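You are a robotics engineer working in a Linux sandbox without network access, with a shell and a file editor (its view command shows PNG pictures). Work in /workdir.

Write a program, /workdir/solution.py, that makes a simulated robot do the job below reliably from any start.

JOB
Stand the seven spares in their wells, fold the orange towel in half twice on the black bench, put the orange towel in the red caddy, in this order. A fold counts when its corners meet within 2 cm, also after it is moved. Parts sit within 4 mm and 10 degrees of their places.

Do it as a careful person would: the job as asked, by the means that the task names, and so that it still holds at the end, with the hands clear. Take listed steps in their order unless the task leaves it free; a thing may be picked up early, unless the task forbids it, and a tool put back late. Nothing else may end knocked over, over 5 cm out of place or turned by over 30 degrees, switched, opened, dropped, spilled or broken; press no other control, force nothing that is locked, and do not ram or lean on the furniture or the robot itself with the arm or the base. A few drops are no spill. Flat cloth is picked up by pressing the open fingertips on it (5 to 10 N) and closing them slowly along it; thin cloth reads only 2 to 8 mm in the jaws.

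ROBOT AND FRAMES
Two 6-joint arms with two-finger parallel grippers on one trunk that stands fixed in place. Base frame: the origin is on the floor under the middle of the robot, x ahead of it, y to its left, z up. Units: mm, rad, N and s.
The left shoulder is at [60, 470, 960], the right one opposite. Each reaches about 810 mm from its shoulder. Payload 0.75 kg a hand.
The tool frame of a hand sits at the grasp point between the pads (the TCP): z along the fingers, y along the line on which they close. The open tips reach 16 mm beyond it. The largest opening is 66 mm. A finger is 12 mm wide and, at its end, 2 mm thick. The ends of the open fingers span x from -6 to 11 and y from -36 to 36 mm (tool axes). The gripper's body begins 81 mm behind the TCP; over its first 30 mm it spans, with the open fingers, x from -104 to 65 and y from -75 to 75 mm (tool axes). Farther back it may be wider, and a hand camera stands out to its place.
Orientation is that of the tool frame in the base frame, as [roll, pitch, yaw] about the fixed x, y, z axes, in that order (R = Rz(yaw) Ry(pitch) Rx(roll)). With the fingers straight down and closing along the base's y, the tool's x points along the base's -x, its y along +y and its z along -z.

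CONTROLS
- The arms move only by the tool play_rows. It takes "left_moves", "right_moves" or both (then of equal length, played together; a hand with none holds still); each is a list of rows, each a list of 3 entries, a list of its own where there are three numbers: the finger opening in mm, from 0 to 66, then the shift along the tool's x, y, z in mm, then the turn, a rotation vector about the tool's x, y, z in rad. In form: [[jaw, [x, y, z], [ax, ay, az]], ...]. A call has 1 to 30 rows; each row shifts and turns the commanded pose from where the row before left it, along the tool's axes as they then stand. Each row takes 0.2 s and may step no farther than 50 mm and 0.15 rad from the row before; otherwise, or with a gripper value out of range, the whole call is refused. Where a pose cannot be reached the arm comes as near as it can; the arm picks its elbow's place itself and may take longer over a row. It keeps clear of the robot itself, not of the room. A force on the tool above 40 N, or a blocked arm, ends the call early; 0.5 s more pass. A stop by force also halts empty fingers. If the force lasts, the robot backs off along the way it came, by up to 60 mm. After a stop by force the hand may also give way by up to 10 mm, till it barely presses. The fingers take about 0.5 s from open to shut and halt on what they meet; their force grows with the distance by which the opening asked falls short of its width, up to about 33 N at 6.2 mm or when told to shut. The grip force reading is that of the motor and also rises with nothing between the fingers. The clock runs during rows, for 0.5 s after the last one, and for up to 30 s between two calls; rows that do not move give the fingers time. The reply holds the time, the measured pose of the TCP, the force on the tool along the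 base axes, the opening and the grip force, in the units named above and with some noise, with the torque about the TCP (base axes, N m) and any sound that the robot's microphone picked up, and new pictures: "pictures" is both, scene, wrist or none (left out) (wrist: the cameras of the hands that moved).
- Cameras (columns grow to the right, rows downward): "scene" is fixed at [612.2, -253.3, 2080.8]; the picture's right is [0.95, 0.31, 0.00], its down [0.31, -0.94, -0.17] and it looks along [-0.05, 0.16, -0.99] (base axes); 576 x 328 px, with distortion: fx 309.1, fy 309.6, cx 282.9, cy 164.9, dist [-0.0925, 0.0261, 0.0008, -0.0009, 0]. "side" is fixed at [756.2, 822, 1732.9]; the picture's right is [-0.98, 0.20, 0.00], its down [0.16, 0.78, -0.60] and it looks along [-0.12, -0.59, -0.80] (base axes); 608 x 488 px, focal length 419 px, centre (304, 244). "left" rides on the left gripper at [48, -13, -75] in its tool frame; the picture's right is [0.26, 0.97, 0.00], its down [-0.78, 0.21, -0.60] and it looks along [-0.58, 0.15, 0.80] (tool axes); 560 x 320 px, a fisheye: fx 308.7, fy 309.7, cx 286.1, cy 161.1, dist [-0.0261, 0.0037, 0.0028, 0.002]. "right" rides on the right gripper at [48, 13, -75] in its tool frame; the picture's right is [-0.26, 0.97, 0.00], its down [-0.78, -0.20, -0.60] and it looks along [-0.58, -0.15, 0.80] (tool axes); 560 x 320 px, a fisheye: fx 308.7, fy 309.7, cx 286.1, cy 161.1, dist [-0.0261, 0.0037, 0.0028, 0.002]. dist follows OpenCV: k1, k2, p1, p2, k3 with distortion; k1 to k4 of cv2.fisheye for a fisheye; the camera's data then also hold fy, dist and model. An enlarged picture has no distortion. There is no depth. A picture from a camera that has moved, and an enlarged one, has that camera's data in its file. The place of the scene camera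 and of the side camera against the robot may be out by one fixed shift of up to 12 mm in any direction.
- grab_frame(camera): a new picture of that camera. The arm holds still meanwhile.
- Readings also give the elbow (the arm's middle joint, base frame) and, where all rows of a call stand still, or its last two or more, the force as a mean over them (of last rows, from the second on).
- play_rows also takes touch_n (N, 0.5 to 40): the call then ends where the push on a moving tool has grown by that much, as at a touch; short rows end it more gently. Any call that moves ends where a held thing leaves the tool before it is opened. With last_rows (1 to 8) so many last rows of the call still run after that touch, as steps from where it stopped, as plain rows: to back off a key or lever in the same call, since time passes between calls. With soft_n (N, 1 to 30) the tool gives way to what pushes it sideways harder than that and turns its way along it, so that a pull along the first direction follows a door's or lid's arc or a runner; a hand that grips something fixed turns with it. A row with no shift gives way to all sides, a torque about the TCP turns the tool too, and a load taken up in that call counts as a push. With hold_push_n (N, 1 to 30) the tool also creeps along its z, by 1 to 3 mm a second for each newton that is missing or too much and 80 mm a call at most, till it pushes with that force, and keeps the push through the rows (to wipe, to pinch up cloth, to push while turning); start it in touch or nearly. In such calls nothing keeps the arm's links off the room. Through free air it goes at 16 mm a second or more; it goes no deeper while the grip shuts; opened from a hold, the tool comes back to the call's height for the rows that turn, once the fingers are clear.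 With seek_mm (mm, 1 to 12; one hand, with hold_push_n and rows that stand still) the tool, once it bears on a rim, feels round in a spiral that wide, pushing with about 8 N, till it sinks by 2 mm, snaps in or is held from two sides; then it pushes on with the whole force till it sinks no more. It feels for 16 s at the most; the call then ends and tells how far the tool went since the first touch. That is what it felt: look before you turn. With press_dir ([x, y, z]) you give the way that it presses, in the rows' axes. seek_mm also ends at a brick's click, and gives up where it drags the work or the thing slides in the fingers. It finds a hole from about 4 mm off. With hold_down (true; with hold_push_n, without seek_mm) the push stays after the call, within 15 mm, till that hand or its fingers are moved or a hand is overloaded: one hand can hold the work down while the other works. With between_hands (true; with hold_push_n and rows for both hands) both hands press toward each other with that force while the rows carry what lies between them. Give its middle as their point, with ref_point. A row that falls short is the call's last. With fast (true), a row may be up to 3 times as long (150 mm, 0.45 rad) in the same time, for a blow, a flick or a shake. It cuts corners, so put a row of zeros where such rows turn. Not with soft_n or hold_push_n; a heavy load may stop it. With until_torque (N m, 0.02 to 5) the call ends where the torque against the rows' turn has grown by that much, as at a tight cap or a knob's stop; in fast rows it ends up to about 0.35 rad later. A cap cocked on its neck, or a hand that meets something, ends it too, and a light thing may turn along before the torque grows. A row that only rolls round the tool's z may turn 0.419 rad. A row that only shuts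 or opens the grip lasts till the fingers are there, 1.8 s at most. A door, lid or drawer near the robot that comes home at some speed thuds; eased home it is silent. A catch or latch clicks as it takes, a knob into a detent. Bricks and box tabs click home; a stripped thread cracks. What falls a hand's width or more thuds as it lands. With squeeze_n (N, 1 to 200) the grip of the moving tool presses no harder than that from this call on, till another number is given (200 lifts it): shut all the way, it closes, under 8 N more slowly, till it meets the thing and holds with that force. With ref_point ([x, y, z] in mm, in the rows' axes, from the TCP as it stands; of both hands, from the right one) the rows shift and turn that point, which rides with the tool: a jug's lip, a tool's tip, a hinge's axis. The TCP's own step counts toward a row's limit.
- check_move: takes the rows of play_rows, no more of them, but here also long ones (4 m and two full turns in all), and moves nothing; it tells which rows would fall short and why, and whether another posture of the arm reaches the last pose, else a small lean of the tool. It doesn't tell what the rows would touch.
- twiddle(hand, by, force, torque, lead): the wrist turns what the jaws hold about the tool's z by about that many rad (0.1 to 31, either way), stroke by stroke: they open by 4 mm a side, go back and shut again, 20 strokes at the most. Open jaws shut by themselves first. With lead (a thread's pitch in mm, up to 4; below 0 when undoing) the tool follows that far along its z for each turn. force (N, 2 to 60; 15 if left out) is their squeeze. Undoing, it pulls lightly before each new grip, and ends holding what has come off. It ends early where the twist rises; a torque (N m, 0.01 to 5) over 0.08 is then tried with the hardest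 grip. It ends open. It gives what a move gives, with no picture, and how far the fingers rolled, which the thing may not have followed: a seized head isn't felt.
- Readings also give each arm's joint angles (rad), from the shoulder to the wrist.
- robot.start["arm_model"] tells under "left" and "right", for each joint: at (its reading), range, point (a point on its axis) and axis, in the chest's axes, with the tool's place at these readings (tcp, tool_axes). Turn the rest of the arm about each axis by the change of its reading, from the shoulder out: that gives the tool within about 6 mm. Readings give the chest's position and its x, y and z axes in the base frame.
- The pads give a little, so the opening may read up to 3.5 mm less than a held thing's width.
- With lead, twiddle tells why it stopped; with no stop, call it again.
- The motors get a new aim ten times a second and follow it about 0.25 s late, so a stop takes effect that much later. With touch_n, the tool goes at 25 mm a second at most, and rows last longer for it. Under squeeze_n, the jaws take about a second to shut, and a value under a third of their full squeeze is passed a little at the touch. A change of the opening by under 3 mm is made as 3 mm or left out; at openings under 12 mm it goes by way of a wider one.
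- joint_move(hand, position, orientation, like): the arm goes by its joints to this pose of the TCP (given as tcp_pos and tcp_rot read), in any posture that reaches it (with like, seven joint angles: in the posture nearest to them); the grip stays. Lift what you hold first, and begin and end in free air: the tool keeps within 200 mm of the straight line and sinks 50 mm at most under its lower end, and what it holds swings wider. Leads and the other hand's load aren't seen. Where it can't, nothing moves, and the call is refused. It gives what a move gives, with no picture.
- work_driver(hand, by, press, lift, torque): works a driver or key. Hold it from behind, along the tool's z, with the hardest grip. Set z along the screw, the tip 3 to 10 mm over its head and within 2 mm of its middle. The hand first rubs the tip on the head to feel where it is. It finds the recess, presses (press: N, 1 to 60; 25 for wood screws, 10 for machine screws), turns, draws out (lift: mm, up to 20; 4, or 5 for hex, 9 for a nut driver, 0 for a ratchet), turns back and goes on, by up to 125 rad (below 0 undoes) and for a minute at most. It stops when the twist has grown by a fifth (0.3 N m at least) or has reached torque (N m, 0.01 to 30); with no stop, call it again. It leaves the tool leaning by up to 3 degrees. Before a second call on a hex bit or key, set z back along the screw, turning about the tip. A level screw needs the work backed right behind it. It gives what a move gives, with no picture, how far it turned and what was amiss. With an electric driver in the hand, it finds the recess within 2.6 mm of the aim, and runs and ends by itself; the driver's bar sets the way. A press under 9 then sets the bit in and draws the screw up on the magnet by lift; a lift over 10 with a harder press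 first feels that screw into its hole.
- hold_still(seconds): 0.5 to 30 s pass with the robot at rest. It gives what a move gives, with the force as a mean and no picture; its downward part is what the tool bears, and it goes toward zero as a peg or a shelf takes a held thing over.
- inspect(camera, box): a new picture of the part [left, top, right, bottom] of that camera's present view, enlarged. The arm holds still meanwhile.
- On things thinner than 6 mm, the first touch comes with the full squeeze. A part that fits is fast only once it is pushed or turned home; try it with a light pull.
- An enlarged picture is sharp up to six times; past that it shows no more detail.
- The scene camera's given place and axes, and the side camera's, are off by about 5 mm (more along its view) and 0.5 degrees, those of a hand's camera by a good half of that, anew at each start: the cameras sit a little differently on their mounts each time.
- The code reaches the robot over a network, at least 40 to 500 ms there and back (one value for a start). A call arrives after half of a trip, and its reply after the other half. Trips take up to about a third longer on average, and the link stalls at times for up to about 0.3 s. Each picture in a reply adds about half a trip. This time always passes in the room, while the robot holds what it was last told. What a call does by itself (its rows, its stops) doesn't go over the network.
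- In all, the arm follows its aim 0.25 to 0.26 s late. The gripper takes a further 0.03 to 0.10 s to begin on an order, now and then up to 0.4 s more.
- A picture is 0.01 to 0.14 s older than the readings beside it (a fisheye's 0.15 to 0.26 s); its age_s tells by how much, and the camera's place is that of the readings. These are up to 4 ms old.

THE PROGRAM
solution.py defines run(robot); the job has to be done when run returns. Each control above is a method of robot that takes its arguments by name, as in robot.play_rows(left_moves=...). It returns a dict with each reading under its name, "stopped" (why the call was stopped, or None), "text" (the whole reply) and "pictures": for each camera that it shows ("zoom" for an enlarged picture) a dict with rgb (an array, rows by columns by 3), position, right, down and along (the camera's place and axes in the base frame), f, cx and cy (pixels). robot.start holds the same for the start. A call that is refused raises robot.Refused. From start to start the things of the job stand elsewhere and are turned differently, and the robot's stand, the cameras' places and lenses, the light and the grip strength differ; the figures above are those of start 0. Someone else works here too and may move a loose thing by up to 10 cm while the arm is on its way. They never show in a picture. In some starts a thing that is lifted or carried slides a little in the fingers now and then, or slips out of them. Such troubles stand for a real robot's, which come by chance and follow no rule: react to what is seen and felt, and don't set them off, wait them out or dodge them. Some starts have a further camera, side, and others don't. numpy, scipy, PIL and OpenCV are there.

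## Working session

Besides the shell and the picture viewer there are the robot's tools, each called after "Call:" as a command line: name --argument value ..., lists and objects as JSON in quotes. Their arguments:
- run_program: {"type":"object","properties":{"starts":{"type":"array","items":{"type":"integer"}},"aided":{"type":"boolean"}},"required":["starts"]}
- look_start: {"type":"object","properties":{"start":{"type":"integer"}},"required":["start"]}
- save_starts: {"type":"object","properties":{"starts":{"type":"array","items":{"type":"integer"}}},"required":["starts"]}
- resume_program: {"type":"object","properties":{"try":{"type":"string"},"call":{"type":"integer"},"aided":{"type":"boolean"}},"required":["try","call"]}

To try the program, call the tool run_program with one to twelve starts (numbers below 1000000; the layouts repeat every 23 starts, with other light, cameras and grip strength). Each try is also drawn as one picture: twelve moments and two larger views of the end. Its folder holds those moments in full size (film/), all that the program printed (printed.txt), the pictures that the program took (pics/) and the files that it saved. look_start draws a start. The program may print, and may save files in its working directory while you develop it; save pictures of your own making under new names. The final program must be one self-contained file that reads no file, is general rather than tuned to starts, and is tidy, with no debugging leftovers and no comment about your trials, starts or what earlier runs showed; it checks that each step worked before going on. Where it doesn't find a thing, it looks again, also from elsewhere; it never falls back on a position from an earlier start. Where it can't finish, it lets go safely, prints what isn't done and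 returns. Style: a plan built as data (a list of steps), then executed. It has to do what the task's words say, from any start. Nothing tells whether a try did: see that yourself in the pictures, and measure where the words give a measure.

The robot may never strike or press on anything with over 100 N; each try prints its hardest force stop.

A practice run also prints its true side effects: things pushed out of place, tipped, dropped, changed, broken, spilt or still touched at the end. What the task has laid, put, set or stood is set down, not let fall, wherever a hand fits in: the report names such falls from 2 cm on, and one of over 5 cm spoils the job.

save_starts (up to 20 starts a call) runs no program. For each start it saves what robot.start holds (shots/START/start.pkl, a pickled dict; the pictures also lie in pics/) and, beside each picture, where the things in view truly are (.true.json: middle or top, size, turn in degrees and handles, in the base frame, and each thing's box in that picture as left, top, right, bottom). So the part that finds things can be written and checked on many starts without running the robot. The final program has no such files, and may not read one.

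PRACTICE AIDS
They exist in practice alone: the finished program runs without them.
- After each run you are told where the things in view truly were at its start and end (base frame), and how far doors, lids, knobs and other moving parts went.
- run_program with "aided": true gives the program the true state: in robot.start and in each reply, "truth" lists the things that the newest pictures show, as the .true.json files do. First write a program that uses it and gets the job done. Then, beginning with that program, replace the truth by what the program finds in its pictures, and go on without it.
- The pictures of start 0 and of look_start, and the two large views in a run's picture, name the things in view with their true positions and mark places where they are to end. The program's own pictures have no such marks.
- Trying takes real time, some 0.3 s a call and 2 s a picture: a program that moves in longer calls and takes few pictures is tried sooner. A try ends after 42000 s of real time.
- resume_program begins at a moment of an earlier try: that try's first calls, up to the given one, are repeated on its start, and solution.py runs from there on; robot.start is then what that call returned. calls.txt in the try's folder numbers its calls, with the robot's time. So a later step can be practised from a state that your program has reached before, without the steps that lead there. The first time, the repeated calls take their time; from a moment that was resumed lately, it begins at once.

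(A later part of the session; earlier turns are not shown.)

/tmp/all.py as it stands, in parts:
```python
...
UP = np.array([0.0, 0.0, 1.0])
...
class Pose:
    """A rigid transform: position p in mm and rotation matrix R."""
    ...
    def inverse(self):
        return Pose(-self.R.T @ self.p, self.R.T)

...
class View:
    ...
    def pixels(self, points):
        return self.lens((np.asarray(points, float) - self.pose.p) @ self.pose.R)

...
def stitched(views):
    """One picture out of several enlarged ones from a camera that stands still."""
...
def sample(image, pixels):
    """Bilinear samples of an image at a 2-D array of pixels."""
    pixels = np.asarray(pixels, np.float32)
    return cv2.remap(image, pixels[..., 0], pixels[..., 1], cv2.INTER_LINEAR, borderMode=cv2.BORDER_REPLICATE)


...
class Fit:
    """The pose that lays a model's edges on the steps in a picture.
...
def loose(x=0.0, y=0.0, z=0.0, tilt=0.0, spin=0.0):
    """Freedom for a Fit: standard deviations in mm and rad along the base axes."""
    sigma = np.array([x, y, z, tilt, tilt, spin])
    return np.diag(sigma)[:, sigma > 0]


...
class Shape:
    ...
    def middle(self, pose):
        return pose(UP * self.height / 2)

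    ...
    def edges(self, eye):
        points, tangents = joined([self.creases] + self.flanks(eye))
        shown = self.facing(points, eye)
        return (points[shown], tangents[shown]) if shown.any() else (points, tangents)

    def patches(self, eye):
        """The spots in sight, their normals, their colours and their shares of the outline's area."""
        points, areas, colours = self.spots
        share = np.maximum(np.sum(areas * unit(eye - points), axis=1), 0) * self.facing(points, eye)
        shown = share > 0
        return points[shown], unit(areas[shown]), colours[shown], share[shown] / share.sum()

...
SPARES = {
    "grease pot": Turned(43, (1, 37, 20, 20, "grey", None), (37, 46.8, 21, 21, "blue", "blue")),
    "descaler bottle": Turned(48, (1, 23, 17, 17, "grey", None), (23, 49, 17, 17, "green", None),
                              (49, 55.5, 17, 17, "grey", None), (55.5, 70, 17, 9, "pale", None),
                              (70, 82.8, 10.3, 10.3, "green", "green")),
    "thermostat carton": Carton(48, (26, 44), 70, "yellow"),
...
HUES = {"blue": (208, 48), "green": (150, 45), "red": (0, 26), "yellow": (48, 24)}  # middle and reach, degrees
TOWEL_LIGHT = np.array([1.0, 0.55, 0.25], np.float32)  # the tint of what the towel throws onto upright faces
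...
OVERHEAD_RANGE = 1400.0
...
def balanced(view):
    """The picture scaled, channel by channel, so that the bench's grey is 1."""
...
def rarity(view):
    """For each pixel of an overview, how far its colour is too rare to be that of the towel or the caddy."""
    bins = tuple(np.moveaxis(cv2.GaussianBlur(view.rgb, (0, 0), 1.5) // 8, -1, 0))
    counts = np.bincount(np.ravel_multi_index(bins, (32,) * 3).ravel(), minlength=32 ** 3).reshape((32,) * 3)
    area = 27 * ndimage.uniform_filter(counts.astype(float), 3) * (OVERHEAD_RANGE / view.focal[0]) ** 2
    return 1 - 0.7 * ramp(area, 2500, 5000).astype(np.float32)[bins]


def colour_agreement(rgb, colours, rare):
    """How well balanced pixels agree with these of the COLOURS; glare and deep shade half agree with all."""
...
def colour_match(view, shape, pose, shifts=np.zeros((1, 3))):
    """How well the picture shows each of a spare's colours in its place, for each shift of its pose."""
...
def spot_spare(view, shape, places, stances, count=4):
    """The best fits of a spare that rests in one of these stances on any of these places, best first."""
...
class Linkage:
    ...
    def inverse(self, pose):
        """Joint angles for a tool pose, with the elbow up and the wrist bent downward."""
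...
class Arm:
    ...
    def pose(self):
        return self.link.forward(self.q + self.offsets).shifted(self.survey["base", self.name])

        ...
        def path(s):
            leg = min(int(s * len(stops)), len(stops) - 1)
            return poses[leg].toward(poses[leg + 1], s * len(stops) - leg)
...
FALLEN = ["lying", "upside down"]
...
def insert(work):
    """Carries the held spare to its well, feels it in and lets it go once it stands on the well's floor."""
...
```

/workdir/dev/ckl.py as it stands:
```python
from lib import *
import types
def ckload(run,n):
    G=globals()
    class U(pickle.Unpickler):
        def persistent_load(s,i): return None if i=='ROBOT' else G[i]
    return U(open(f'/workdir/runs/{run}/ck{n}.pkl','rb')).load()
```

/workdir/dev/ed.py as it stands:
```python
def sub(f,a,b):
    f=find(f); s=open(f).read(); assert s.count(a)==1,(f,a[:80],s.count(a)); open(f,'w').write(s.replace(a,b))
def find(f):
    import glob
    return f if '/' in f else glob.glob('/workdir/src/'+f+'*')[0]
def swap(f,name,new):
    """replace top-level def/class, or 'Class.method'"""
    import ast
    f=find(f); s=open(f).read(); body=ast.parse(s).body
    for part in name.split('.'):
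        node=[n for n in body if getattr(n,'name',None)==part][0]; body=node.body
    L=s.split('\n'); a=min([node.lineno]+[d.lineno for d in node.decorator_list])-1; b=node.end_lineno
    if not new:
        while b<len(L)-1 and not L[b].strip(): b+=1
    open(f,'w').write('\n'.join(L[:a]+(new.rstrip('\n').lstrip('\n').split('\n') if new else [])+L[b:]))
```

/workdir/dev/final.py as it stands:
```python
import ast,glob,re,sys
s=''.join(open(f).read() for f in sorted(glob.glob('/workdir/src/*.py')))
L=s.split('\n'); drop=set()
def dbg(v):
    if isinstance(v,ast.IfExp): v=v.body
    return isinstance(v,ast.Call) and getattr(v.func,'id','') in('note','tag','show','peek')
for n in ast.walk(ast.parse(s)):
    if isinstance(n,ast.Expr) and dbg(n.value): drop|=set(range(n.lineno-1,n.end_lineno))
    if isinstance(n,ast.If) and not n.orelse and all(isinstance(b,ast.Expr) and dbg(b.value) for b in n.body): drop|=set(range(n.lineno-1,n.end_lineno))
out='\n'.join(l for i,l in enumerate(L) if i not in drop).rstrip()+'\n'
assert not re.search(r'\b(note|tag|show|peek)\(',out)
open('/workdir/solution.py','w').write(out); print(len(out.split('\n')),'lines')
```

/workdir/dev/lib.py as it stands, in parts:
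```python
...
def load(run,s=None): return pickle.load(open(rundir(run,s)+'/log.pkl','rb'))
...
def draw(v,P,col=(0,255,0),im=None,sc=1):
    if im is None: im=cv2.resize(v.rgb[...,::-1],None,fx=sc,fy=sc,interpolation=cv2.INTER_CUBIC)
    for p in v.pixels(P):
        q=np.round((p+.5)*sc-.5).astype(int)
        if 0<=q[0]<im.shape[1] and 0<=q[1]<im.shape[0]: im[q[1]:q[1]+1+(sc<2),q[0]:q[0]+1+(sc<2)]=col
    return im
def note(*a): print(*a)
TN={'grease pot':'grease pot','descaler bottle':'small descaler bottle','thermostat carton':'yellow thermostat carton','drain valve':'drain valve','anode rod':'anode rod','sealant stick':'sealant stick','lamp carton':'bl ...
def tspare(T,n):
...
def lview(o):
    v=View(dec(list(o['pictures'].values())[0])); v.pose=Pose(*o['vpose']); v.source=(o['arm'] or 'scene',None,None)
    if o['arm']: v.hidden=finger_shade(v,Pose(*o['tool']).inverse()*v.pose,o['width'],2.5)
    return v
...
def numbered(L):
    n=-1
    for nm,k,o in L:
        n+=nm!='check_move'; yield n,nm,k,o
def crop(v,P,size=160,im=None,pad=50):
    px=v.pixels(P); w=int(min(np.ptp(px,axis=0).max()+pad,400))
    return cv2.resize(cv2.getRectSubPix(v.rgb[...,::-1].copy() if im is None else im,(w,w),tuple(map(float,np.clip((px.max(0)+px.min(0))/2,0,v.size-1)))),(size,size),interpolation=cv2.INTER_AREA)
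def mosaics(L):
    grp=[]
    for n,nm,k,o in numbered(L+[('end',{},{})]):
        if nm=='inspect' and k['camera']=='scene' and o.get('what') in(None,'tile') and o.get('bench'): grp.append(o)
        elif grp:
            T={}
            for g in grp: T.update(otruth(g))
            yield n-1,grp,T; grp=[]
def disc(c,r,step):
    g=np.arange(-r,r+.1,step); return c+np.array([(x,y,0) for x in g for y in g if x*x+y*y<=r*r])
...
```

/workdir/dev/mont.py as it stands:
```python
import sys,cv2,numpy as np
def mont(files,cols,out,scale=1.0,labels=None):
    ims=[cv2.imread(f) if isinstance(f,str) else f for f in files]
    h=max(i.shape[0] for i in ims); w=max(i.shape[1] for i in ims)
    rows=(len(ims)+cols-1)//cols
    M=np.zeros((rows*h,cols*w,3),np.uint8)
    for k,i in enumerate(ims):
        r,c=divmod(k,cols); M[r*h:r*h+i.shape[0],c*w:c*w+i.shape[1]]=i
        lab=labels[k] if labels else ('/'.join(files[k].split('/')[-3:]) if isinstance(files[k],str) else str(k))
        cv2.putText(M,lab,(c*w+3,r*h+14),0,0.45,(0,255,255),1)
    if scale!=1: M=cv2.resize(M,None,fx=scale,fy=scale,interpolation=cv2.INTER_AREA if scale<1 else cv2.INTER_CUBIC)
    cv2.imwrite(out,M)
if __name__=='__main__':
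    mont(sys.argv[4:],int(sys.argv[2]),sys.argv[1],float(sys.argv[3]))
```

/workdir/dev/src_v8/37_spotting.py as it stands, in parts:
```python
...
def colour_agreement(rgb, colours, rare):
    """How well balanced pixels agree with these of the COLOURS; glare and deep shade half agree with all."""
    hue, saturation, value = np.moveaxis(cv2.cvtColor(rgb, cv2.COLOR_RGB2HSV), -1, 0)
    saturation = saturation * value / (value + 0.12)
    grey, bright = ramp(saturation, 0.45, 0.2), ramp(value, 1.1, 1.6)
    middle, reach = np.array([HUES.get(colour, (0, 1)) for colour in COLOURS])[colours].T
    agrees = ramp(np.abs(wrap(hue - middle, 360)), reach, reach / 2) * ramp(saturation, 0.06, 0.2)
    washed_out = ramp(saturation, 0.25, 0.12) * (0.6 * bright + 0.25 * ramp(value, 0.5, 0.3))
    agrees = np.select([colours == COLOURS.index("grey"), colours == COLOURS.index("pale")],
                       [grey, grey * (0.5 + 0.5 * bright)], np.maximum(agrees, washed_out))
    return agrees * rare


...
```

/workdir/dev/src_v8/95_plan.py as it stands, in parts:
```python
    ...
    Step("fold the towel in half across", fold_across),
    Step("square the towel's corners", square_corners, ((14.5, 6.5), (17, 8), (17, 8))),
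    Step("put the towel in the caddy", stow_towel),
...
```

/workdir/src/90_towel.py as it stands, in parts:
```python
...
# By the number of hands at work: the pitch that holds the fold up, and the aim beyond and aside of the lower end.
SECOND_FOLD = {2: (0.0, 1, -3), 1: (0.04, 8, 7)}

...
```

```bash
cd /workdir/dev; sed -n 60,80p lib.py; cat > t124.py <<'E'
from lib import *
L=load(174,357); ims=[]
O={n:o for n,nm,k,o in numbered(L) if nm!='check_move'}
for n in (223,248,335,338,480,625):
    v=lview(O[n]); ims.append(v.rgb[:320,:560,::-1].copy())
mont(ims,3,'/workdir/view/a.png')
E
python3 t124.py
```

```text
            T={}
            for g in grp: T.update(otruth(g))
            yield n-1,grp,T; grp=[]
def disc(c,r,step):
    g=np.arange(-r,r+.1,step); return c+np.array([(x,y,0) for x in g for y in g if x*x+y*y<=r*r])
def stance_of(t): return 'standing' if t['tilt']<20 else 'lying' if 70<t['tilt']<110 else 'upside down' if t['tilt']>160 else None
def rawview(run,s,n):
    f=glob.glob(rundir(run,s)+'/pics/%03d_*.png'%n)[0]; p=json.load(open(f[:-3]+'json')); p=p['camera'] if isinstance(p.get('camera'),dict) else p; p['rgb']=cv2.imread(f)[...,::-1].copy(); v=View(p); v.hidden=None; v.source=("scene",); return v
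def rawbench(run,s):
    fs=sorted(glob.glob(rundir(run,s)+'/pics/*.png')); ns=[int(os.path.basename(f).split('_')[0]) for f in fs if 'scene' in f]; n=[k for k in ns if k>0][0]
    v=rawview(run,s,n); rough=spot_caddy(v)[0]; z=rawview(run,s,n+1); ray=np.append(unit(rough.p-z.pose.p),np.zeros(3))
    fit=fit_caddy(z,rough,np.column_stack([loose(6,6,0,0.01,0.03),40*ray])); return fit.pose,spot_bench(v,fit.pose,Outline.rectangle(Pose(),np.array([380,1340])))
```

View /workdir/view/a.png

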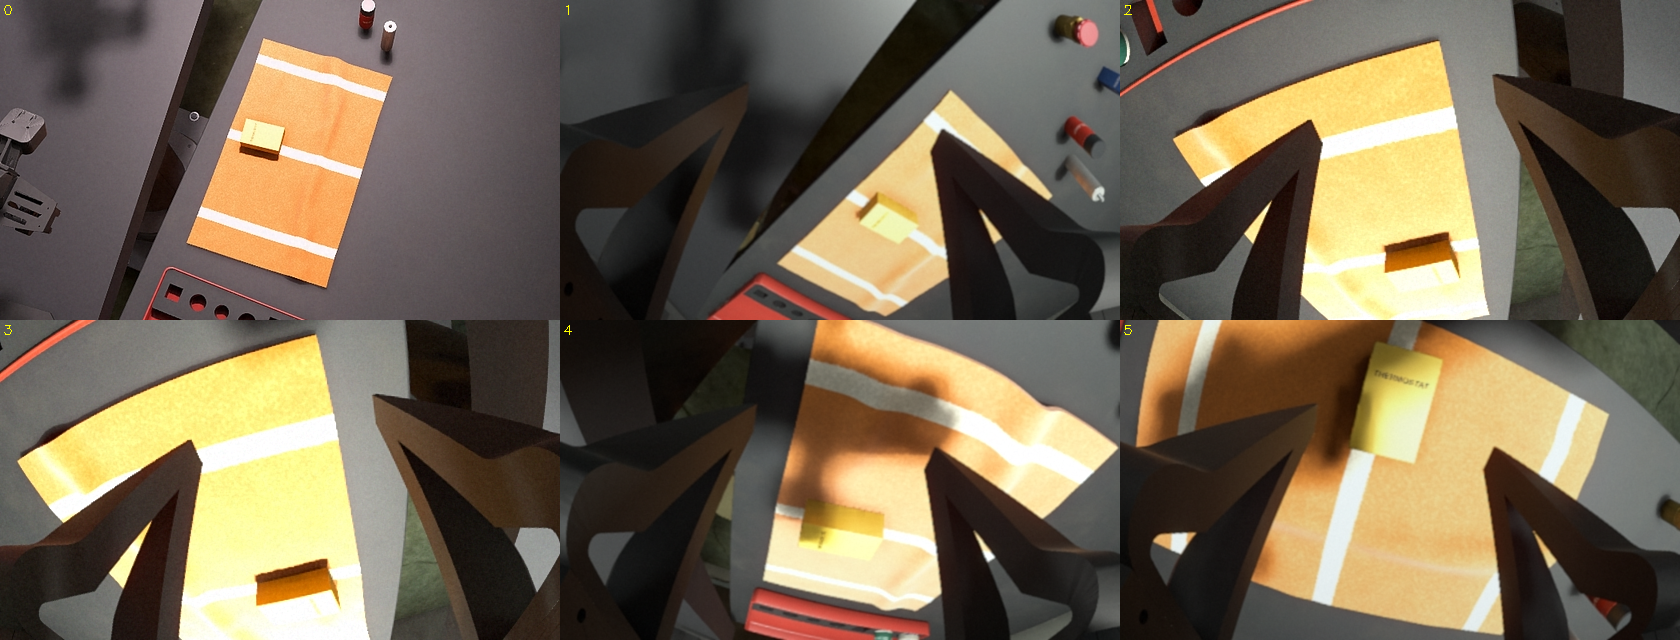

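```bash
cd /workdir/dev; cat > t125.py <<'E'
from lib import *
L=load(174,357)
for n,grp,T in mosaics(L):
    if n in(243,):
        v=stitched([lview(o) for o in grp]); v.source=('scene',); break
sh=SPARES['thermostat carton']; print(T.get(TN['thermostat carton']))
pl=disc(np.array([301,17,752.4]),40,4.0)
fits=spot_spare(v,sh,pl,FALLEN)
for f in fits: print('%.2f %.2f %.2f'%(f.likeness,f.score,colour_match(v,sh,f.pose)[0]),sh.middle(f.pose),f.pose.R[:,2])
f=max(fits,key=lambda f:f.score)
points,normals,colours,shares=sh.patches(f.pose.inverse()(v.pose.p)); px=v.pixels(f.pose(points))[None]
print(np.median(sample(balanced(v),px)[0],axis=0),np.percentile(sample(rarity(v),px),[10,50,90]),np.median(cv2.cvtColor(sample(balanced(v),px),cv2.COLOR_RGB2HSV)[0],axis=0))
print([Fit(v,sh.edges,f.pose*Pose(UP*w*(sh.height+8)),loose(1.5,1.5),[4,2.5]).score for w in(-1,1)])
im=draw(v,f.pose(sh.edges(f.pose.inverse()(v.pose.p))[0]))
mont([crop(v,pl,400,im),crop(v,pl,400),crop(v,pl,400,np.dstack([rarity(v)*255]*3).astype(np.uint8))],3,'/workdir/view/a.png')
E
python3 t125.py
```

```text
{'name': 'yellow thermostat carton', 'centre': [334.0, 18.0, 765.0], 'size': [44.0, 26.0, 70.0], 'yaw': -89.0, 'tilt': 90, 'foot_top_z': [752.0, 778.0]}
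0.09 0.67 0.14 [335.15  18.73 765.54] [1.   0.02 0.01]
0.09 0.67 0.14 [335.19  18.62 765.76] [1.   0.02 0.  ]
0.09 0.39 0.25 [336.61  -2.06 774.15] [ 1.    0.03 -0.02]
0.09 0.39 0.25 [336.36  -2.17 774.35] [ 1.    0.03 -0.02]
0.05 0.13 0.49 [296.77   4.34 765.3 ] [-0.05  1.    0.  ]
0.02 0.16 0.38 [300.99  32.23 765.02] [0.1  0.99 0.  ]
0.02 0.09 0.49 [271.58  23.47 765.03] [-0.98  0.2  -0.  ]
0.01 0.04 0.52 [284.78  16.27 774.36] [-0.35  0.94  0.  ]
0.01 0.04 0.51 [292.46 -15.11 774.43] [-0.32  0.95  0.  ]
[2.35 1.62 0.8 ] [0.3 1.  1. ] [34.53  0.64  2.35]
[0.03386481635227581, 0.09894164611165814]
```

View /workdir/view/a.png

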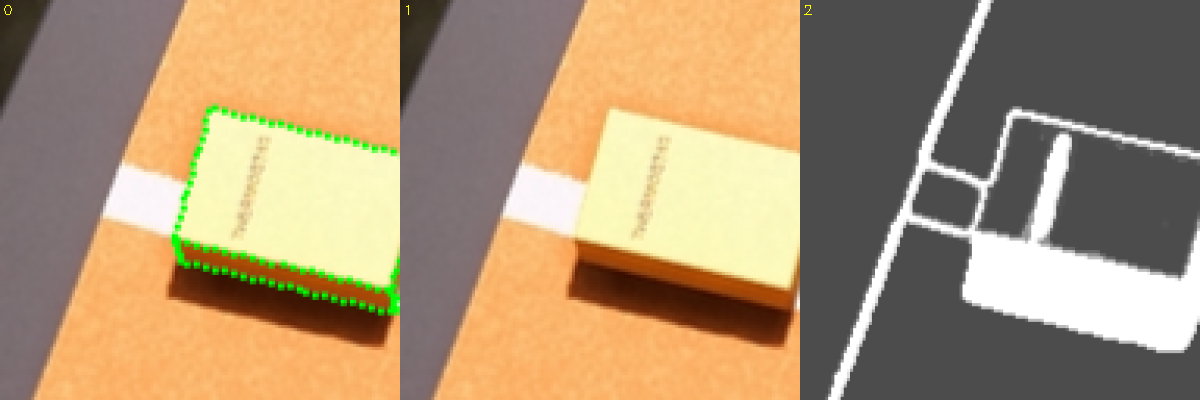

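```bash
cd /workdir/dev; cat >> t125.py <<'E'
bins = tuple(np.moveaxis(cv2.GaussianBlur(v.rgb, (0, 0), 1.5) // 8, -1, 0))
counts = np.bincount(np.ravel_multi_index(bins, (32,) * 3).ravel(), minlength=32 ** 3).reshape((32,) * 3)
area = (27 * ndimage.uniform_filter(counts.astype(float), 3) * (OVERHEAD_RANGE / v.focal[0]) ** 2).astype(np.float32)[bins]
up=normals@f.pose.R[2]<0.6
print('cam',v.pose.p,'area top',np.percentile(sample(area,px)[0][~up],[10,50,90]),'towel',np.percentile(sample(area,v.pixels(disc(np.array([420,0,752.]),110,5))[None]),[5,10,25,50,90]))
rgb=sample(balanced(v),px)
for t in(0,.5,1,1.5): print(t,[(colour_agreement(rgb/TOWEL_LIGHT**t,colours,1.)[0][m].mean().round(2),np.median(cv2.cvtColor(rgb/TOWEL_LIGHT**t,cv2.COLOR_RGB2HSV)[0][m],axis=0)) for m in(up,~up)])
E
python3 t125.py | tail -5; grep -ln "rarity\|mosaics" *.py | head -20; grep -n OVERHEAD_RANGE ../src/*.py
```

```text
cam [ 529.56 -332.24 2091.48] area top [8331.86 8652.77 8652.77] towel [  929.53  8331.86 55341.36 82036.22 97574.91]
0 [(np.float64(0.62), array([32.49,  0.79,  2.17], dtype=float32)), (np.float64(0.02), array([79.16,  0.26,  3.25], dtype=float32))]
0.5 [(np.float64(0.78), array([45.54,  0.58,  2.19], dtype=float32)), (np.float64(0.0), array([193.93,   0.38,   4.81], dtype=float32))]
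1 [(np.float64(0.4), array([90.63,  0.42,  2.6 ], dtype=float32)), (np.float64(0.0), array([213.52,   0.69,   9.62], dtype=float32))]
1.5 [(np.float64(0.0), array([188.96,   0.63,   3.72], dtype=float32)), (np.float64(0.0), array([221.58,   0.84,  19.24], dtype=float32))]
final_v1.py
final_v2.py
final_v3.py
final_v4.py
final_v8.py
lib.py
t104.py
t125.py
t26.py
t28.py
t30.py
t68.py
../src/37_spotting.py:6:OVERHEAD_RANGE = 1400.0
../src/37_spotting.py:33:    area = 27 * ndimage.uniform_filter(counts.astype(float), 3) * (OVERHEAD_RANGE / view.focal[0]) ** 2
```

```bash
cd /workdir; python3 - <<'E'
import sys; sys.path.insert(0,'dev')
from ed import *
sub('37','''    middle, reach = np.array([HUES''','''    hue = np.where((bright == 1) & (hue < 100), np.minimum(hue, 60), hue)  # an overexposed yellow can look greenish
    middle, reach = np.array([HUES''')
sub('90','{2: (0.0, 1, -3),','{2: (0.0, 2, -1),')
sub('95','((14.5, 6.5), (17, 8), (17, 8))','((16, 9), (17, 10))')
E
cd dev; python3 t125.py | head -4; cat t104.py | head -30
```

```text
{'name': 'yellow thermostat carton', 'centre': [334.0, 18.0, 765.0], 'size': [44.0, 26.0, 70.0], 'yaw': -89.0, 'tilt': 90, 'foot_top_z': [752.0, 778.0]}
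0.59 0.67 0.97 [335.11  18.87 765.09] [1.   0.02 0.  ]
0.59 0.67 0.97 [335.07  18.91 764.88] [1.   0.02 0.01]
0.58 0.67 0.97 [335.16  18.75 765.42] [1.   0.02 0.  ]
from ckl import *
run,s,ck,name=sys.argv[1],int(sys.argv[2]),int(sys.argv[3]),sys.argv[4]
L=load(run,s); w=ckload(os.path.basename(rundir(run,s)),ck); shape=SPARES[name]
t=truths(L)[TN[name]]; c=np.array(t['centre'])+(w.caddy.p-tcaddy(truths(L)).p); print(t['centre'],t['yaw'],t['tilt'],c,w.bench)
V=[]
for n,g,T in mosaics(L):
    if n>ck and len(g)>6: V.append((n,stitched([lview(o) for o in g]))); break
V+=[(n,lview(o)) for n,nm,k,o in numbered(L) if V[0][0]<n<V[0][0]+14 and o.get('arm')]
ims=[];lab=[]
for n,v in V:
    if not v.holds(v.pixels(c),5): continue
    fits=spot_spare(without_caddy(w,v),shape,places_near(w,c,30),FALLEN)
    print(n,[(round(f.likeness,2),round(f.score,2),round(float(colour_match(v,shape,f.pose)[0]),2),round(f.share,2),round(length(shape.middle(f.pose)-c))) for f in fits[:3]])
    P=c+45*np.array([[1,1,0],[-1,-1,0]]); ims.append(crop(v,P,300,pad=20)); lab.append(str(n))
    if fits: f=fits[0]; ims.append(crop(v,P,300,draw(v,f.pose(shape.edges(f.pose.inverse()(v.pose.p))[0])),pad=20)); lab.append('')
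mont(ims,4,'/workdir/view/a.png',labels=lab)
```

```bash
cd /workdir; python3 dev/final.py; python3 dev/lint.py solution.py; cp solution.py dev/final_v9.py; rm -rf dev/src_v9; cp -r src dev/src_v9
```

```text
2839 lines
```

Call:
run_program --starts '[362,363,364,365,366,367,368,369,370,371,372,373]'

```text
start 362: the program ran to its end; ended at 1151 s after 609 calls; force stops 0; side effects: none; picture: runs/178_start362/film.png
truly, at the start (base frame, mm): grease pot middle [552.0, 302.0, 758.0], turned -140.0 degrees; small descaler bottle middle [655.0, 334.0, 776.0], turned 134.0 degrees; yellow thermostat carton middle [291.0, 328.0, 769.0], turned 167.0 degrees; drain valve middle [283.0, 494.0, 762.0], turned -38.0 degrees; anode rod middle [440.0, 411.0, 783.0], turned -90.0 degrees; sealant stick middle [350.0, 363.0, 770.0], turned -79.0 degrees; blue lamp carton middle [420.0, 305.0, 762.0], turned 10.0 degrees; orange towel middle [441.0, 38.0, 739.0], its own corners [[326.0, -169.0, 737.0], [578.0, -152.0, 739.0], [550.0, 245.0, 737.0], [307.0, 229.0, 737.0]], 97% lying open; black bench top [592.0, 18.0, 734.0], turned -89.0 degrees; red caddy top [463.0, -379.0, 738.0], turned -89.0 degrees; red caddy middle [462.0, -343.0, 749.0], turned -89.0 degrees
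truly, at the end (base frame, mm): grease pot middle [600.0, -230.0, 762.0], turned 130.0 degrees; small descaler bottle middle [547.0, -231.0, 780.0], turned 62.0 degrees; yellow thermostat carton middle [499.0, -232.0, 773.0], turned 90.0 degrees; drain valve middle [452.0, -232.0, 766.0], turned 110.0 degrees; anode rod middle [406.0, -234.0, 787.0], turned -164.0 degrees; sealant stick middle [364.0, -233.0, 774.0], turned -167.0 degrees; blue lamp carton middle [321.0, -235.0, 766.0], turned -88.0 degrees; orange towel middle [457.0, -372.0, 750.0], its own corners [[352.0, -322.0, 747.0], [353.0, -325.0, 741.0], [364.0, -323.0, 759.0], [352.0, -328.0, 757.0]], 27% lying open; black bench top [592.0, 18.0, 734.0], turned -89.0 degrees; red caddy top [463.0, -379.0, 738.0], turned -89.0 degrees
The job is done.

start 363: the program ran to its end; ended at 1168 s after 632 calls; force stops 0; side effects: none; picture: runs/178_start363/film.png
truly, at the start (base frame, mm): grease pot middle [275.0, 309.0, 760.0], turned 30.0 degrees; small descaler bottle middle [410.0, 282.0, 778.0], turned -123.0 degrees; yellow thermostat carton middle [614.0, 379.0, 771.0], turned 113.0 degrees; drain valve middle [499.0, 349.0, 764.0], turned 36.0 degrees; anode rod middle [373.0, 412.0, 784.0], turned -57.0 degrees; sealant stick middle [589.0, 476.0, 772.0], turned -57.0 degrees; blue lamp carton middle [559.0, 413.0, 763.0], turned -156.0 degrees; orange towel middle [461.0, 39.0, 740.0], its own corners [[296.0, -131.0, 739.0], [544.0, -180.0, 741.0], [621.0, 210.0, 739.0], [381.0, 258.0, 739.0]], 97% lying open; black bench top [568.0, -21.0, 736.0], turned -94.0 degrees; red caddy top [407.0, -407.0, 740.0], turned -94.0 degrees; red caddy middle [409.0,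 -371.0, 751.0], turned -94.0 degrees
truly, at the end (base frame, mm): grease pot middle [556.0, -268.0, 764.0], turned -2.0 degrees; small descaler bottle middle [502.0, -265.0, 782.0], turned 175.0 degrees; yellow thermostat carton middle [454.0, -264.0, 775.0], turned 87.0 degrees; drain valve middle [408.0, -260.0, 768.0], turned -44.0 degrees; anode rod middle [363.0, -258.0, 788.0], turned -102.0 degrees; sealant stick middle [320.0, -253.0, 776.0], turned -128.0 degrees; blue lamp carton middle [276.0, -251.0, 767.0], turned 87.0 degrees; orange towel middle [403.0, -405.0, 752.0], its own corners [[310.0, -355.0, 748.0], [309.0, -355.0, 742.0], [310.0, -355.0, 761.0], [294.0, -356.0, 749.0]], 26% lying open; black bench top [568.0, -21.0, 736.0], turned -94.0 degrees; red caddy top [407.0, -407.0, 740.0], turned -94.0 degrees; red caddy middle [409.0, -371.0, 751.0], turned -94.0 degrees
The job is done.

start 364: the program ran to its end; ended at 1024 s after 639 calls; force stops 0; side effects: none; picture: runs/178_start364/film.png
truly, at the start (base frame, mm): grease pot middle [622.0, 350.0, 771.0], turned 98.0 degrees; small descaler bottle middle [346.0, 362.0, 789.0], turned 58.0 degrees; yellow thermostat carton middle [491.0, 305.0, 782.0], turned -144.0 degrees; drain valve middle [408.0, 294.0, 775.0], turned -60.0 degrees; anode rod middle [404.0, 416.0, 796.0], turned -100.0 degrees; sealant stick middle [730.0, 275.0, 783.0], turned 158.0 degrees; blue lamp carton middle [509.0, 367.0, 775.0], turned -144.0 degrees; orange towel middle [453.0, 7.0, 752.0], its own corners [[295.0, -169.0, 750.0], [544.0, -209.0, 752.0], [607.0, 184.0, 750.0], [366.0, 223.0, 750.0]], 97% lying open; black bench top [608.0, -71.0, 747.0], turned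 -95.0 degrees; red caddy top [441.0, -454.0, 751.0], turned -95.0 degrees
truly, at the end (base frame, mm): grease pot middle [592.0, -318.0, 775.0], turned 18.0 degrees; small descaler bottle middle [538.0, -314.0, 793.0], turned 16.0 degrees; yellow thermostat carton middle [490.0, -312.0, 786.0], turned 85.0 degrees; drain valve middle [445.0, -306.0, 779.0], turned -141.0 degrees; anode rod middle [400.0, -302.0, 800.0], turned -144.0 degrees; sealant stick middle [357.0, -299.0, 787.0], turned 92.0 degrees; blue lamp carton middle [313.0, -295.0, 779.0], turned 177.0 degrees; orange towel middle [438.0, -453.0, 763.0], its own corners [[336.0, -404.0, 760.0], [343.0, -400.0, 754.0], [341.0, -403.0, 772.0], [332.0, -404.0, 766.0]], 26% lying open; black bench top [608.0, -71.0, 747.0], turned -95.0 degrees; red caddy top [441.0, -454.0, 751.0], turned -95.0 degrees
The job is done.

start 365: the program ran to its end; ended at 1008 s after 650 calls; force stops 0; side effects: none; picture: runs/178_start365/film.png
truly, at the start (base frame, mm): grease pot middle [466.0, 427.0, 757.0], turned 89.0 degrees; small descaler bottle middle [300.0, 301.0, 775.0], turned -124.0 degrees; yellow thermostat carton middle [675.0, 263.0, 768.0], turned 85.0 degrees; drain valve middle [367.0, 259.0, 761.0], turned -80.0 degrees; anode rod middle [346.0, 382.0, 781.0], turned -103.0 degrees; sealant stick middle [263.0, 476.0, 769.0], turned -113.0 degrees; blue lamp carton middle [653.0, 347.0, 760.0], turned 88.0 degrees; orange towel middle [405.0, 42.0, 737.0], its own corners [[284.0, -161.0, 736.0], [536.0, -152.0, 738.0], [521.0, 245.0, 736.0], [277.0, 237.0, 736.0]], 97% lying open; black bench top [533.0, -14.0, 733.0], turned -92.0 degrees; red caddy top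 [384.0, -405.0, 737.0], turned -92.0 degrees; red caddy middle [385.0, -369.0, 748.0], turned -92.0 degrees
truly, at the end (base frame, mm): grease pot middle [528.0, -263.0, 761.0], turned 11.0 degrees; small descaler bottle middle [475.0, -262.0, 779.0], turned 174.0 degrees; yellow thermostat carton middle [426.0, -260.0, 772.0], turned -91.0 degrees; drain valve middle [381.0, -257.0, 765.0], turned -133.0 degrees; anode rod middle [336.0, -256.0, 785.0], turned -164.0 degrees; sealant stick middle [293.0, -254.0, 773.0], turned 79.0 degrees; blue lamp carton middle [248.0, -254.0, 764.0], turned 0.0 degrees; orange towel middle [377.0, -400.0, 748.0], its own corners [[273.0, -366.0, 745.0], [269.0, -365.0, 739.0], [284.0, -353.0, 759.0], [269.0, -360.0, 751.0]], 26% lying open; black bench top [533.0, -14.0, 733.0], turned -92.0 degrees; red caddy top [384.0, -405.0, 737.0], turned -92.0 degrees; red caddy middle [385.0, -369.0, 748.0], turned -92.0 degrees
The job is done.

start 366: the program ran to its end; ended at 1158 s after 642 calls; force stops 0; side effects: none; picture: runs/178_start366/film.png
truly, at the start (base frame, mm): grease pot middle [641.0, 234.0, 762.0], turned -48.0 degrees; small descaler bottle middle [490.0, 536.0, 780.0], turned -30.0 degrees; yellow thermostat carton middle [543.0, 296.0, 773.0], turned 7.0 degrees; drain valve middle [385.0, 339.0, 766.0], turned -57.0 degrees; anode rod middle [285.0, 313.0, 786.0], turned -120.0 degrees; sealant stick middle [595.0, 364.0, 774.0], turned -87.0 degrees; blue lamp carton middle [345.0, 259.0, 765.0], turned 118.0 degrees; orange towel middle [420.0, 41.0, 743.0], its own corners [[296.0, -161.0, 741.0], [548.0, -156.0, 743.0], [538.0, 243.0, 741.0], [295.0, 238.0, 741.0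]], 97% lying open; black bench top [568.0, -6.0, 738.0], turned -93.0 degrees; red caddy top [414.0, -395.0, 742.0], turned -93.0 degrees; red caddy middle [415.0, -359.0, 753.0], turned -93.0 degrees
truly, at the end (base frame, mm): grease pot middle [560.0, -254.0, 766.0], turned -113.0 degrees; small descaler bottle middle [507.0, -252.0, 784.0], turned -137.0 degrees; yellow thermostat carton middle [460.0, -250.0, 777.0], turned -93.0 degrees; drain valve middle [413.0, -249.0, 770.0], turned -122.0 degrees; anode rod middle [368.0, -246.0, 790.0], turned -152.0 degrees; sealant stick middle [325.0, -244.0, 778.0], turned -165.0 degrees; blue lamp carton middle [281.0, -241.0, 769.0], turned 88.0 degrees; orange towel middle [416.0, -386.0, 754.0], its own corners [[309.0, -334.0, 751.0], [314.0, -334.0, 745.0], [321.0, -343.0, 765.0], [319.0, -338.0, 760.0]], 27% lying open; black bench top [568.0, -6.0, 738.0], turned -93.0 degrees; red caddy top [414.0, -395.0, 742.0], turned -93.0 degrees; red caddy middle [416.0, -359.0, 753.0], turned -93.0 degrees
The job is done.

start 367: the program ran to its end; ended at 1933 s after 1063 calls; force stops 0; side effects: none; picture: runs/178_start367/film.png
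truly, at the start (base frame, mm): grease pot middle [652.0, 312.0, 756.0], turned -127.0 degrees; small descaler bottle middle [695.0, 390.0, 774.0], turned 124.0 degrees; yellow thermostat carton middle [451.0, 407.0, 767.0], turned -94.0 degrees; drain valve middle [582.0, 460.0, 760.0], turned 62.0 degrees; anode rod middle [539.0, 402.0, 781.0], turned -84.0 degrees; sealant stick middle [496.0, 313.0, 768.0], turned 121.0 degrees; blue lamp carton middle [417.0, 506.0, 760.0], turned -98.0 degrees; orange towel middle [464.0, 3.0, 737.0], its own corners [[330.0, -192.0, 735.0], [583.0, -199.0, 737.0], [593.0, 199.0, 735.0], [349.0, 206.0, 735.0]], 97% lying open; black bench top [649.0, -23.0, 732.0], turned -89.0 degrees; red caddy top [520.0, -421.0, 736.0], turned -89.0 degrees
truly, at the end (base frame, mm): grease pot middle [657.0, -270.0, 760.0], turned 178.0 degrees; small descaler bottle middle [603.0, -272.0, 778.0], turned 66.0 degrees; yellow thermostat carton middle [555.0, -273.0, 771.0], turned -89.0 degrees; drain valve middle [509.0, -275.0, 764.0], turned 19.0 degrees; anode rod middle [465.0, -274.0, 785.0], turned -128.0 degrees; sealant stick middle [420.0, -275.0, 772.0], turned 56.0 degrees; blue lamp carton middle [378.0, -276.0, 764.0], turned 91.0 degrees; orange towel middle [521.0, -417.0, 748.0], its own corners [[423.0, -358.0, 744.0], [431.0, -356.0, 739.0], [431.0, -363.0, 759.0], [422.0, -357.0, 753.0]], 27% lying open; black bench top [649.0, -23.0, 732.0], turned -89.0 degrees; red caddy top [520.0, -421.0, 736.0], turned -89.0 degrees
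While trying to check that all spares stand in their wells: the lamp carton isn't where it was seen
While trying to check that all spares stand in their wells: the lamp carton had to be seated again
While trying to check that all spares stand in their wells: the lamp carton had to be seated again
The job is done.

start 368: the program ran to its end; ended at 1320 s after 700 calls; force stops 0; side effects: none; picture: runs/178_start368/film.png
truly, at the start (base frame, mm): grease pot middle [616.0, 389.0, 757.0], turned 169.0 degrees; small descaler bottle middle [665.0, 169.0, 775.0], turned -12.0 degrees; yellow thermostat carton middle [484.0, 342.0, 768.0], turned 51.0 degrees; drain valve middle [375.0, 391.0, 761.0], turned 23.0 degrees; anode rod middle [540.0, 325.0, 782.0], turned -77.0 degrees; sealant stick middle [389.0, 493.0, 769.0], turned 89.0 degrees; blue lamp carton middle [492.0, 274.0, 761.0], turned 52.0 degrees; orange towel middle [505.0, 7.0, 738.0], its own corners [[385.0, -198.0, 736.0], [638.0, -187.0, 738.0], [619.0, 211.0, 736.0], [375.0, 200.0, 736.0]], 97% lying open; black bench top [664.0, -25.0, 733.0], turned -92.0 degrees; red caddy top [513.0, -415.0, 737.0], turned -92.0 degrees; red caddy middle [515.0, -379.0, 748.0], turned -92.0 degrees
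truly, at the end (base frame, mm): grease pot middle [659.0, -273.0, 761.0], turned 118.0 degrees; small descaler bottle middle [604.0, -271.0, 779.0], turned -55.0 degrees; yellow thermostat carton middle [557.0, -271.0, 772.0], turned 88.0 degrees; drain valve middle [512.0, -268.0, 765.0], turned -48.0 degrees; anode rod middle [465.0, -266.0, 786.0], turned -151.0 degrees; sealant stick middle [424.0, -264.0, 773.0], turned 29.0 degrees; blue lamp carton middle [377.0, -263.0, 765.0], turned -2.0 degrees; orange towel middle [511.0, -414.0, 749.0], its own corners [[410.0, -365.0, 746.0], [416.0, -363.0, 740.0], [418.0, -363.0, 758.0], [404.0, -362.0, 756.0]], 27% lying open; black bench top [664.0, -25.0, 733.0], turned -92.0 degrees; red caddy top [513.0, -415.0, 737.0], turned -92.0 degrees
While trying to fold the towel in half along its length: the fingers hold the towel off its middle
While trying to fold the towel in half across: the towel isn't where it was seen
The job is done.

start 369: the program ran to its end; ended at 1147 s after 640 calls; force stops 0; side effects: none; picture: runs/178_start369/film.png
truly, at the start (base frame, mm): grease pot middle [610.0, 338.0, 764.0], turned 177.0 degrees; small descaler bottle middle [305.0, 315.0, 782.0], turned -118.0 degrees; yellow thermostat carton middle [424.0, 337.0, 775.0], turned -13.0 degrees; drain valve middle [415.0, 518.0, 768.0], turned 112.0 degrees; anode rod middle [431.0, 416.0, 788.0], turned -47.0 degrees; sealant stick middle [583.0, 497.0, 776.0], turned -133.0 degrees; blue lamp carton middle [466.0, 515.0, 767.0], turned 95.0 degrees; orange towel middle [422.0, 80.0, 744.0], its own corners [[326.0, -136.0, 743.0], [576.0, -98.0, 745.0], [514.0, 295.0, 743.0], [272.0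, 259.0, 743.0]], 97% lying open; black bench top [631.0, 43.0, 740.0], turned -85.0 degrees; red caddy top [530.0, -363.0, 744.0], turned -85.0 degrees
truly, at the end (base frame, mm): grease pot middle [656.0, -204.0, 768.0], turned 109.0 degrees; small descaler bottle middle [604.0, -209.0, 786.0], turned -173.0 degrees; yellow thermostat carton middle [557.0, -213.0, 779.0], turned -85.0 degrees; drain valve middle [510.0, -217.0, 772.0], turned 6.0 degrees; anode rod middle [465.0, -221.0, 792.0], turned -118.0 degrees; sealant stick middle [422.0, -225.0, 780.0], turned 142.0 degrees; blue lamp carton middle [377.0, -230.0, 771.0], turned 6.0 degrees; orange towel middle [527.0, -355.0, 755.0], its own corners [[416.0, -319.0, 752.0], [428.0, -318.0, 747.0], [427.0, -327.0, 766.0], [415.0, -327.0, 762.0]], 27% lying open; black bench top [631.0, 43.0, 740.0], turned -85.0 degrees; red caddy top [531.0, -363.0, 744.0], turned -85.0 degrees
The job is done.

start 370: the program ran to its end; ended at 1096 s after 677 calls; force stops 0; side effects: none; picture: runs/178_start370/film.png
truly, at the start (base frame, mm): grease pot middle [649.0, 457.0, 773.0], turned 80.0 degrees; small descaler bottle middle [382.0, 475.0, 791.0], turned -34.0 degrees; yellow thermostat carton middle [567.0, 262.0, 784.0], turned 150.0 degrees; drain valve middle [553.0, 511.0, 777.0], turned 113.0 degrees; anode rod middle [487.0, 321.0, 798.0], turned -52.0 degrees; sealant stick middle [404.0, 341.0, 785.0], turned 81.0 degrees; blue lamp carton middle [269.0, 275.0, 777.0], turned -91.0 degrees; orange towel middle [452.0, 12.0, 754.0], its own corners [[325.0, -189.0, 752.0], [578.0, -186.0, 754.0], [573.0, 212.0, 752.0], [329.0, 210.0, 752.0]], 98% lying open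; black bench top [579.0, -23.0, 749.0], turned -91.0 degrees; red caddy top [434.0, -415.0, 753.0], turned -91.0 degrees; red caddy middle [435.0, -379.0, 764.0], turned -91.0 degrees
truly, at the end (base frame, mm): grease pot middle [577.0, -271.0, 777.0], turned -11.0 degrees; small descaler bottle middle [523.0, -270.0, 795.0], turned -110.0 degrees; yellow thermostat carton middle [476.0, -270.0, 788.0], turned 89.0 degrees; drain valve middle [429.0, -267.0, 781.0], turned 6.0 degrees; anode rod middle [385.0, -267.0, 802.0], turned -129.0 degrees; sealant stick middle [341.0, -265.0, 789.0], turned -11.0 degrees; blue lamp carton middle [296.0, -265.0, 781.0], turned -92.0 degrees; orange towel middle [435.0, -410.0, 765.0], its own corners [[333.0, -363.0, 762.0], [337.0, -363.0, 756.0], [339.0, -360.0, 774.0], [328.0, -361.0, 768.0]], 27% lying open; black bench top [579.0, -23.0, 749.0], turned -91.0 degrees; red caddy top [434.0, -415.0, 753.0], turned -91.0 degrees; red caddy middle [435.0, -379.0, 764.0], turned -91.0 degrees
While trying to stand the drain valve in its well: the drain valve isn't where it was seen
The job is done.

start 371: the program ran to its end; ended at 1047 s after 652 calls; force stops 0; side effects: none; picture: runs/178_start371/film.png
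truly, at the start (base frame, mm): grease pot middle [379.0, 482.0, 770.0], turned -90.0 degrees; small descaler bottle middle [553.0, 282.0, 788.0], turned -37.0 degrees; yellow thermostat carton middle [680.0, 249.0, 781.0], turned -58.0 degrees; drain valve middle [676.0, 334.0, 774.0], turned 17.0 degrees; anode rod middle [475.0, 347.0, 795.0], turned -121.0 degrees; sealant stick middle [421.0, 428.0, 782.0], turned -96.0 degrees; blue lamp carton middle [394.0, 297.0, 774.0], turned 23.0 degrees; orange towel middle [459.0, 49.0, 751.0], its own corners [[358.0, -165.0, 749.0], [608.0, -132.0, 751.0], [555.0, 262.0, 749.0], [313.0, 231.0, 749.0]], 97% lying open; black bench top [593.0, -2.0, 746.0], turned -92.0 degrees; red caddy top [445.0, -393.0, 750.0], turned -92.0 degrees; red caddy middle [446.0, -357.0, 761.0], turned -92.0 degrees
truly, at the end (base frame, mm): grease pot middle [589.0, -251.0, 774.0], turned 177.0 degrees; small descaler bottle middle [536.0, -249.0, 792.0], turned -99.0 degrees; yellow thermostat carton middle [488.0, -249.0, 785.0], turned -92.0 degrees; drain valve middle [442.0, -246.0, 778.0], turned -91.0 degrees; anode rod middle [397.0, -244.0, 799.0], turned 163.0 degrees; sealant stick middle [354.0, -243.0, 786.0], turned 157.0 degrees; blue lamp carton middle [308.0, -242.0, 778.0], turned -2.0 degrees; orange towel middle [444.0, -388.0, 762.0], its own corners [[341.0, -344.0, 758.0], [344.0, -342.0, 753.0], [347.0, -343.0, 771.0], [334.0, -344.0, 766.0]], 26% lying open; black bench top [593.0, -2.0, 746.0], turned -92.0 degrees; red caddy top [445.0, -393.0, 750.0], turned -92.0 degrees; red caddy middle [446.0, -357.0, 761.0], turned -92.0 degrees
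The job is done.

start 372: the program ran to its end; ended at 1406 s after 651 calls; force stops 0; side effects: none; picture: runs/178_start372/film.png
truly, at the start (base frame, mm): grease pot middle [520.0, 324.0, 768.0], turned 46.0 degrees; small descaler bottle middle [389.0, 492.0, 786.0], turned 40.0 degrees; yellow thermostat carton middle [491.0, 441.0, 779.0], turned 123.0 degrees; drain valve middle [394.0, 573.0, 772.0], turned 87.0 degrees; anode rod middle [375.0, 393.0, 793.0], turned -94.0 degrees; sealant stick middle [802.0, 421.0, 780.0], turned -34.0 degrees; blue lamp carton middle [672.0, 435.0, 772.0], turned 19.0 degrees; orange towel middle [549.0, 50.0, 749.0], its own corners [[439.0, -160.0, 747.0], [691.0, -138.0, 749.0], [654.0, 259.0, 747.0], [411.0, 237.0, 747.0]], 97% lying open; black bench top [688.0, 28.0, 744.0], turned -89.0 degrees; red caddy top [559.0, -370.0, 748.0], turned -89.0 degrees; red caddy middle [559.0, -334.0, 759.0], turned -89.0 degrees
truly, at the end (base frame, mm): grease pot middle [696.0, -220.0, 772.0], turned -41.0 degrees; small descaler bottle middle [643.0, -222.0, 790.0], turned 0.0 degrees; yellow thermostat carton middle [595.0, -223.0, 783.0], turned 91.0 degrees; drain valve middle [549.0, -223.0, 776.0], turned 46.0 degrees; anode rod middle [503.0, -225.0, 797.0], turned -139.0 degrees; sealant stick middle [461.0, -225.0, 784.0], turned -139.0 degrees; blue lamp carton middle [415.0, -226.0, 776.0], turned -89.0 degrees; orange towel middle [552.0, -361.0, 760.0], its own corners [[445.0, -335.0, 757.0], [445.0, -334.0, 751.0], [448.0, -329.0, 768.0], [436.0, -335.0, 764.0]], 27% lying open; black bench top [688.0, 28.0, 744.0], turned -89.0 degrees; red caddy top [560.0, -370.0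, 748.0], turned -89.0 degrees
The job is done.

start 373: the program ran to its end; ended at 1029 s after 633 calls; force stops 0; side effects: none; picture: runs/178_start373/film.png
truly, at the start (base frame, mm): grease pot middle [325.0, 302.0, 758.0], turned -62.0 degrees; small descaler bottle middle [519.0, 427.0, 776.0], turned -102.0 degrees; yellow thermostat carton middle [279.0, 387.0, 769.0], turned 71.0 degrees; drain valve middle [569.0, 349.0, 762.0], turned -110.0 degrees; anode rod middle [440.0, 438.0, 782.0], turned -76.0 degrees; sealant stick middle [526.0, 491.0, 770.0], turned 84.0 degrees; blue lamp carton middle [648.0, 123.0, 761.0], turned -68.0 degrees; orange towel middle [436.0, 16.0, 738.0], its own corners [[312.0, -186.0, 737.0], [564.0, -180.0, 739.0], [554.0, 217.0, 737.0], [310.0, 213.0, 737.0]], 97% lying open; black bench top [534.0, -29.0, 734.0], turned -94.0 degrees; red caddy top [372.0, -415.0, 738.0], turned -94.0 degrees; red caddy middle [375.0, -379.0, 749.0], turned -94.0 degrees
truly, at the end (base frame, mm): grease pot middle [521.0, -277.0, 762.0], turned -157.0 degrees; small descaler bottle middle [468.0, -273.0, 780.0], turned 104.0 degrees; yellow thermostat carton middle [419.0, -272.0, 773.0], turned -93.0 degrees; drain valve middle [375.0, -268.0, 766.0], turned 122.0 degrees; anode rod middle [329.0, -265.0, 786.0], turned 163.0 degrees; sealant stick middle [287.0, -261.0, 774.0], turned 5.0 degrees; blue lamp carton middle [241.0, -260.0, 765.0], turned 176.0 degrees; orange towel middle [371.0, -408.0, 749.0], its own corners [[272.0, -355.0, 746.0], [278.0, -353.0, 741.0], [278.0, -362.0, 761.0], [268.0, -356.0, 754.0]], 26% lying open; black bench top [534.0, -29.0, 734.0], turned -94.0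 degrees; red caddy top [372.0, -415.0, 738.0], turned -94.0 degrees; red caddy middle [375.0, -379.0, 749.0], turned -94.0 degrees
The job is done.
```

```bash
cd /workdir && cmp solution.py dev/final_v9.py && echo same && wc -l solution.py && ls runs | tail -14 && ls runs/178_start367 && cat runs/178_start367/printed.txt
```

```text
same
2838 solution.py
176_start357
177_start353
178_start362
178_start363
178_start364
178_start365
178_start366
178_start367
178_start368
178_start369
178_start370
178_start371
178_start372
178_start373
calls.txt
film
film.png
pics
printed.txt
solution.py
While trying to check that all spares stand in their wells: the lamp carton isn't where it was seen
While trying to check that all spares stand in their wells: the lamp carton had to be seated again
While trying to check that all spares stand in their wells: the lamp carton had to be seated again
The job is done.
```

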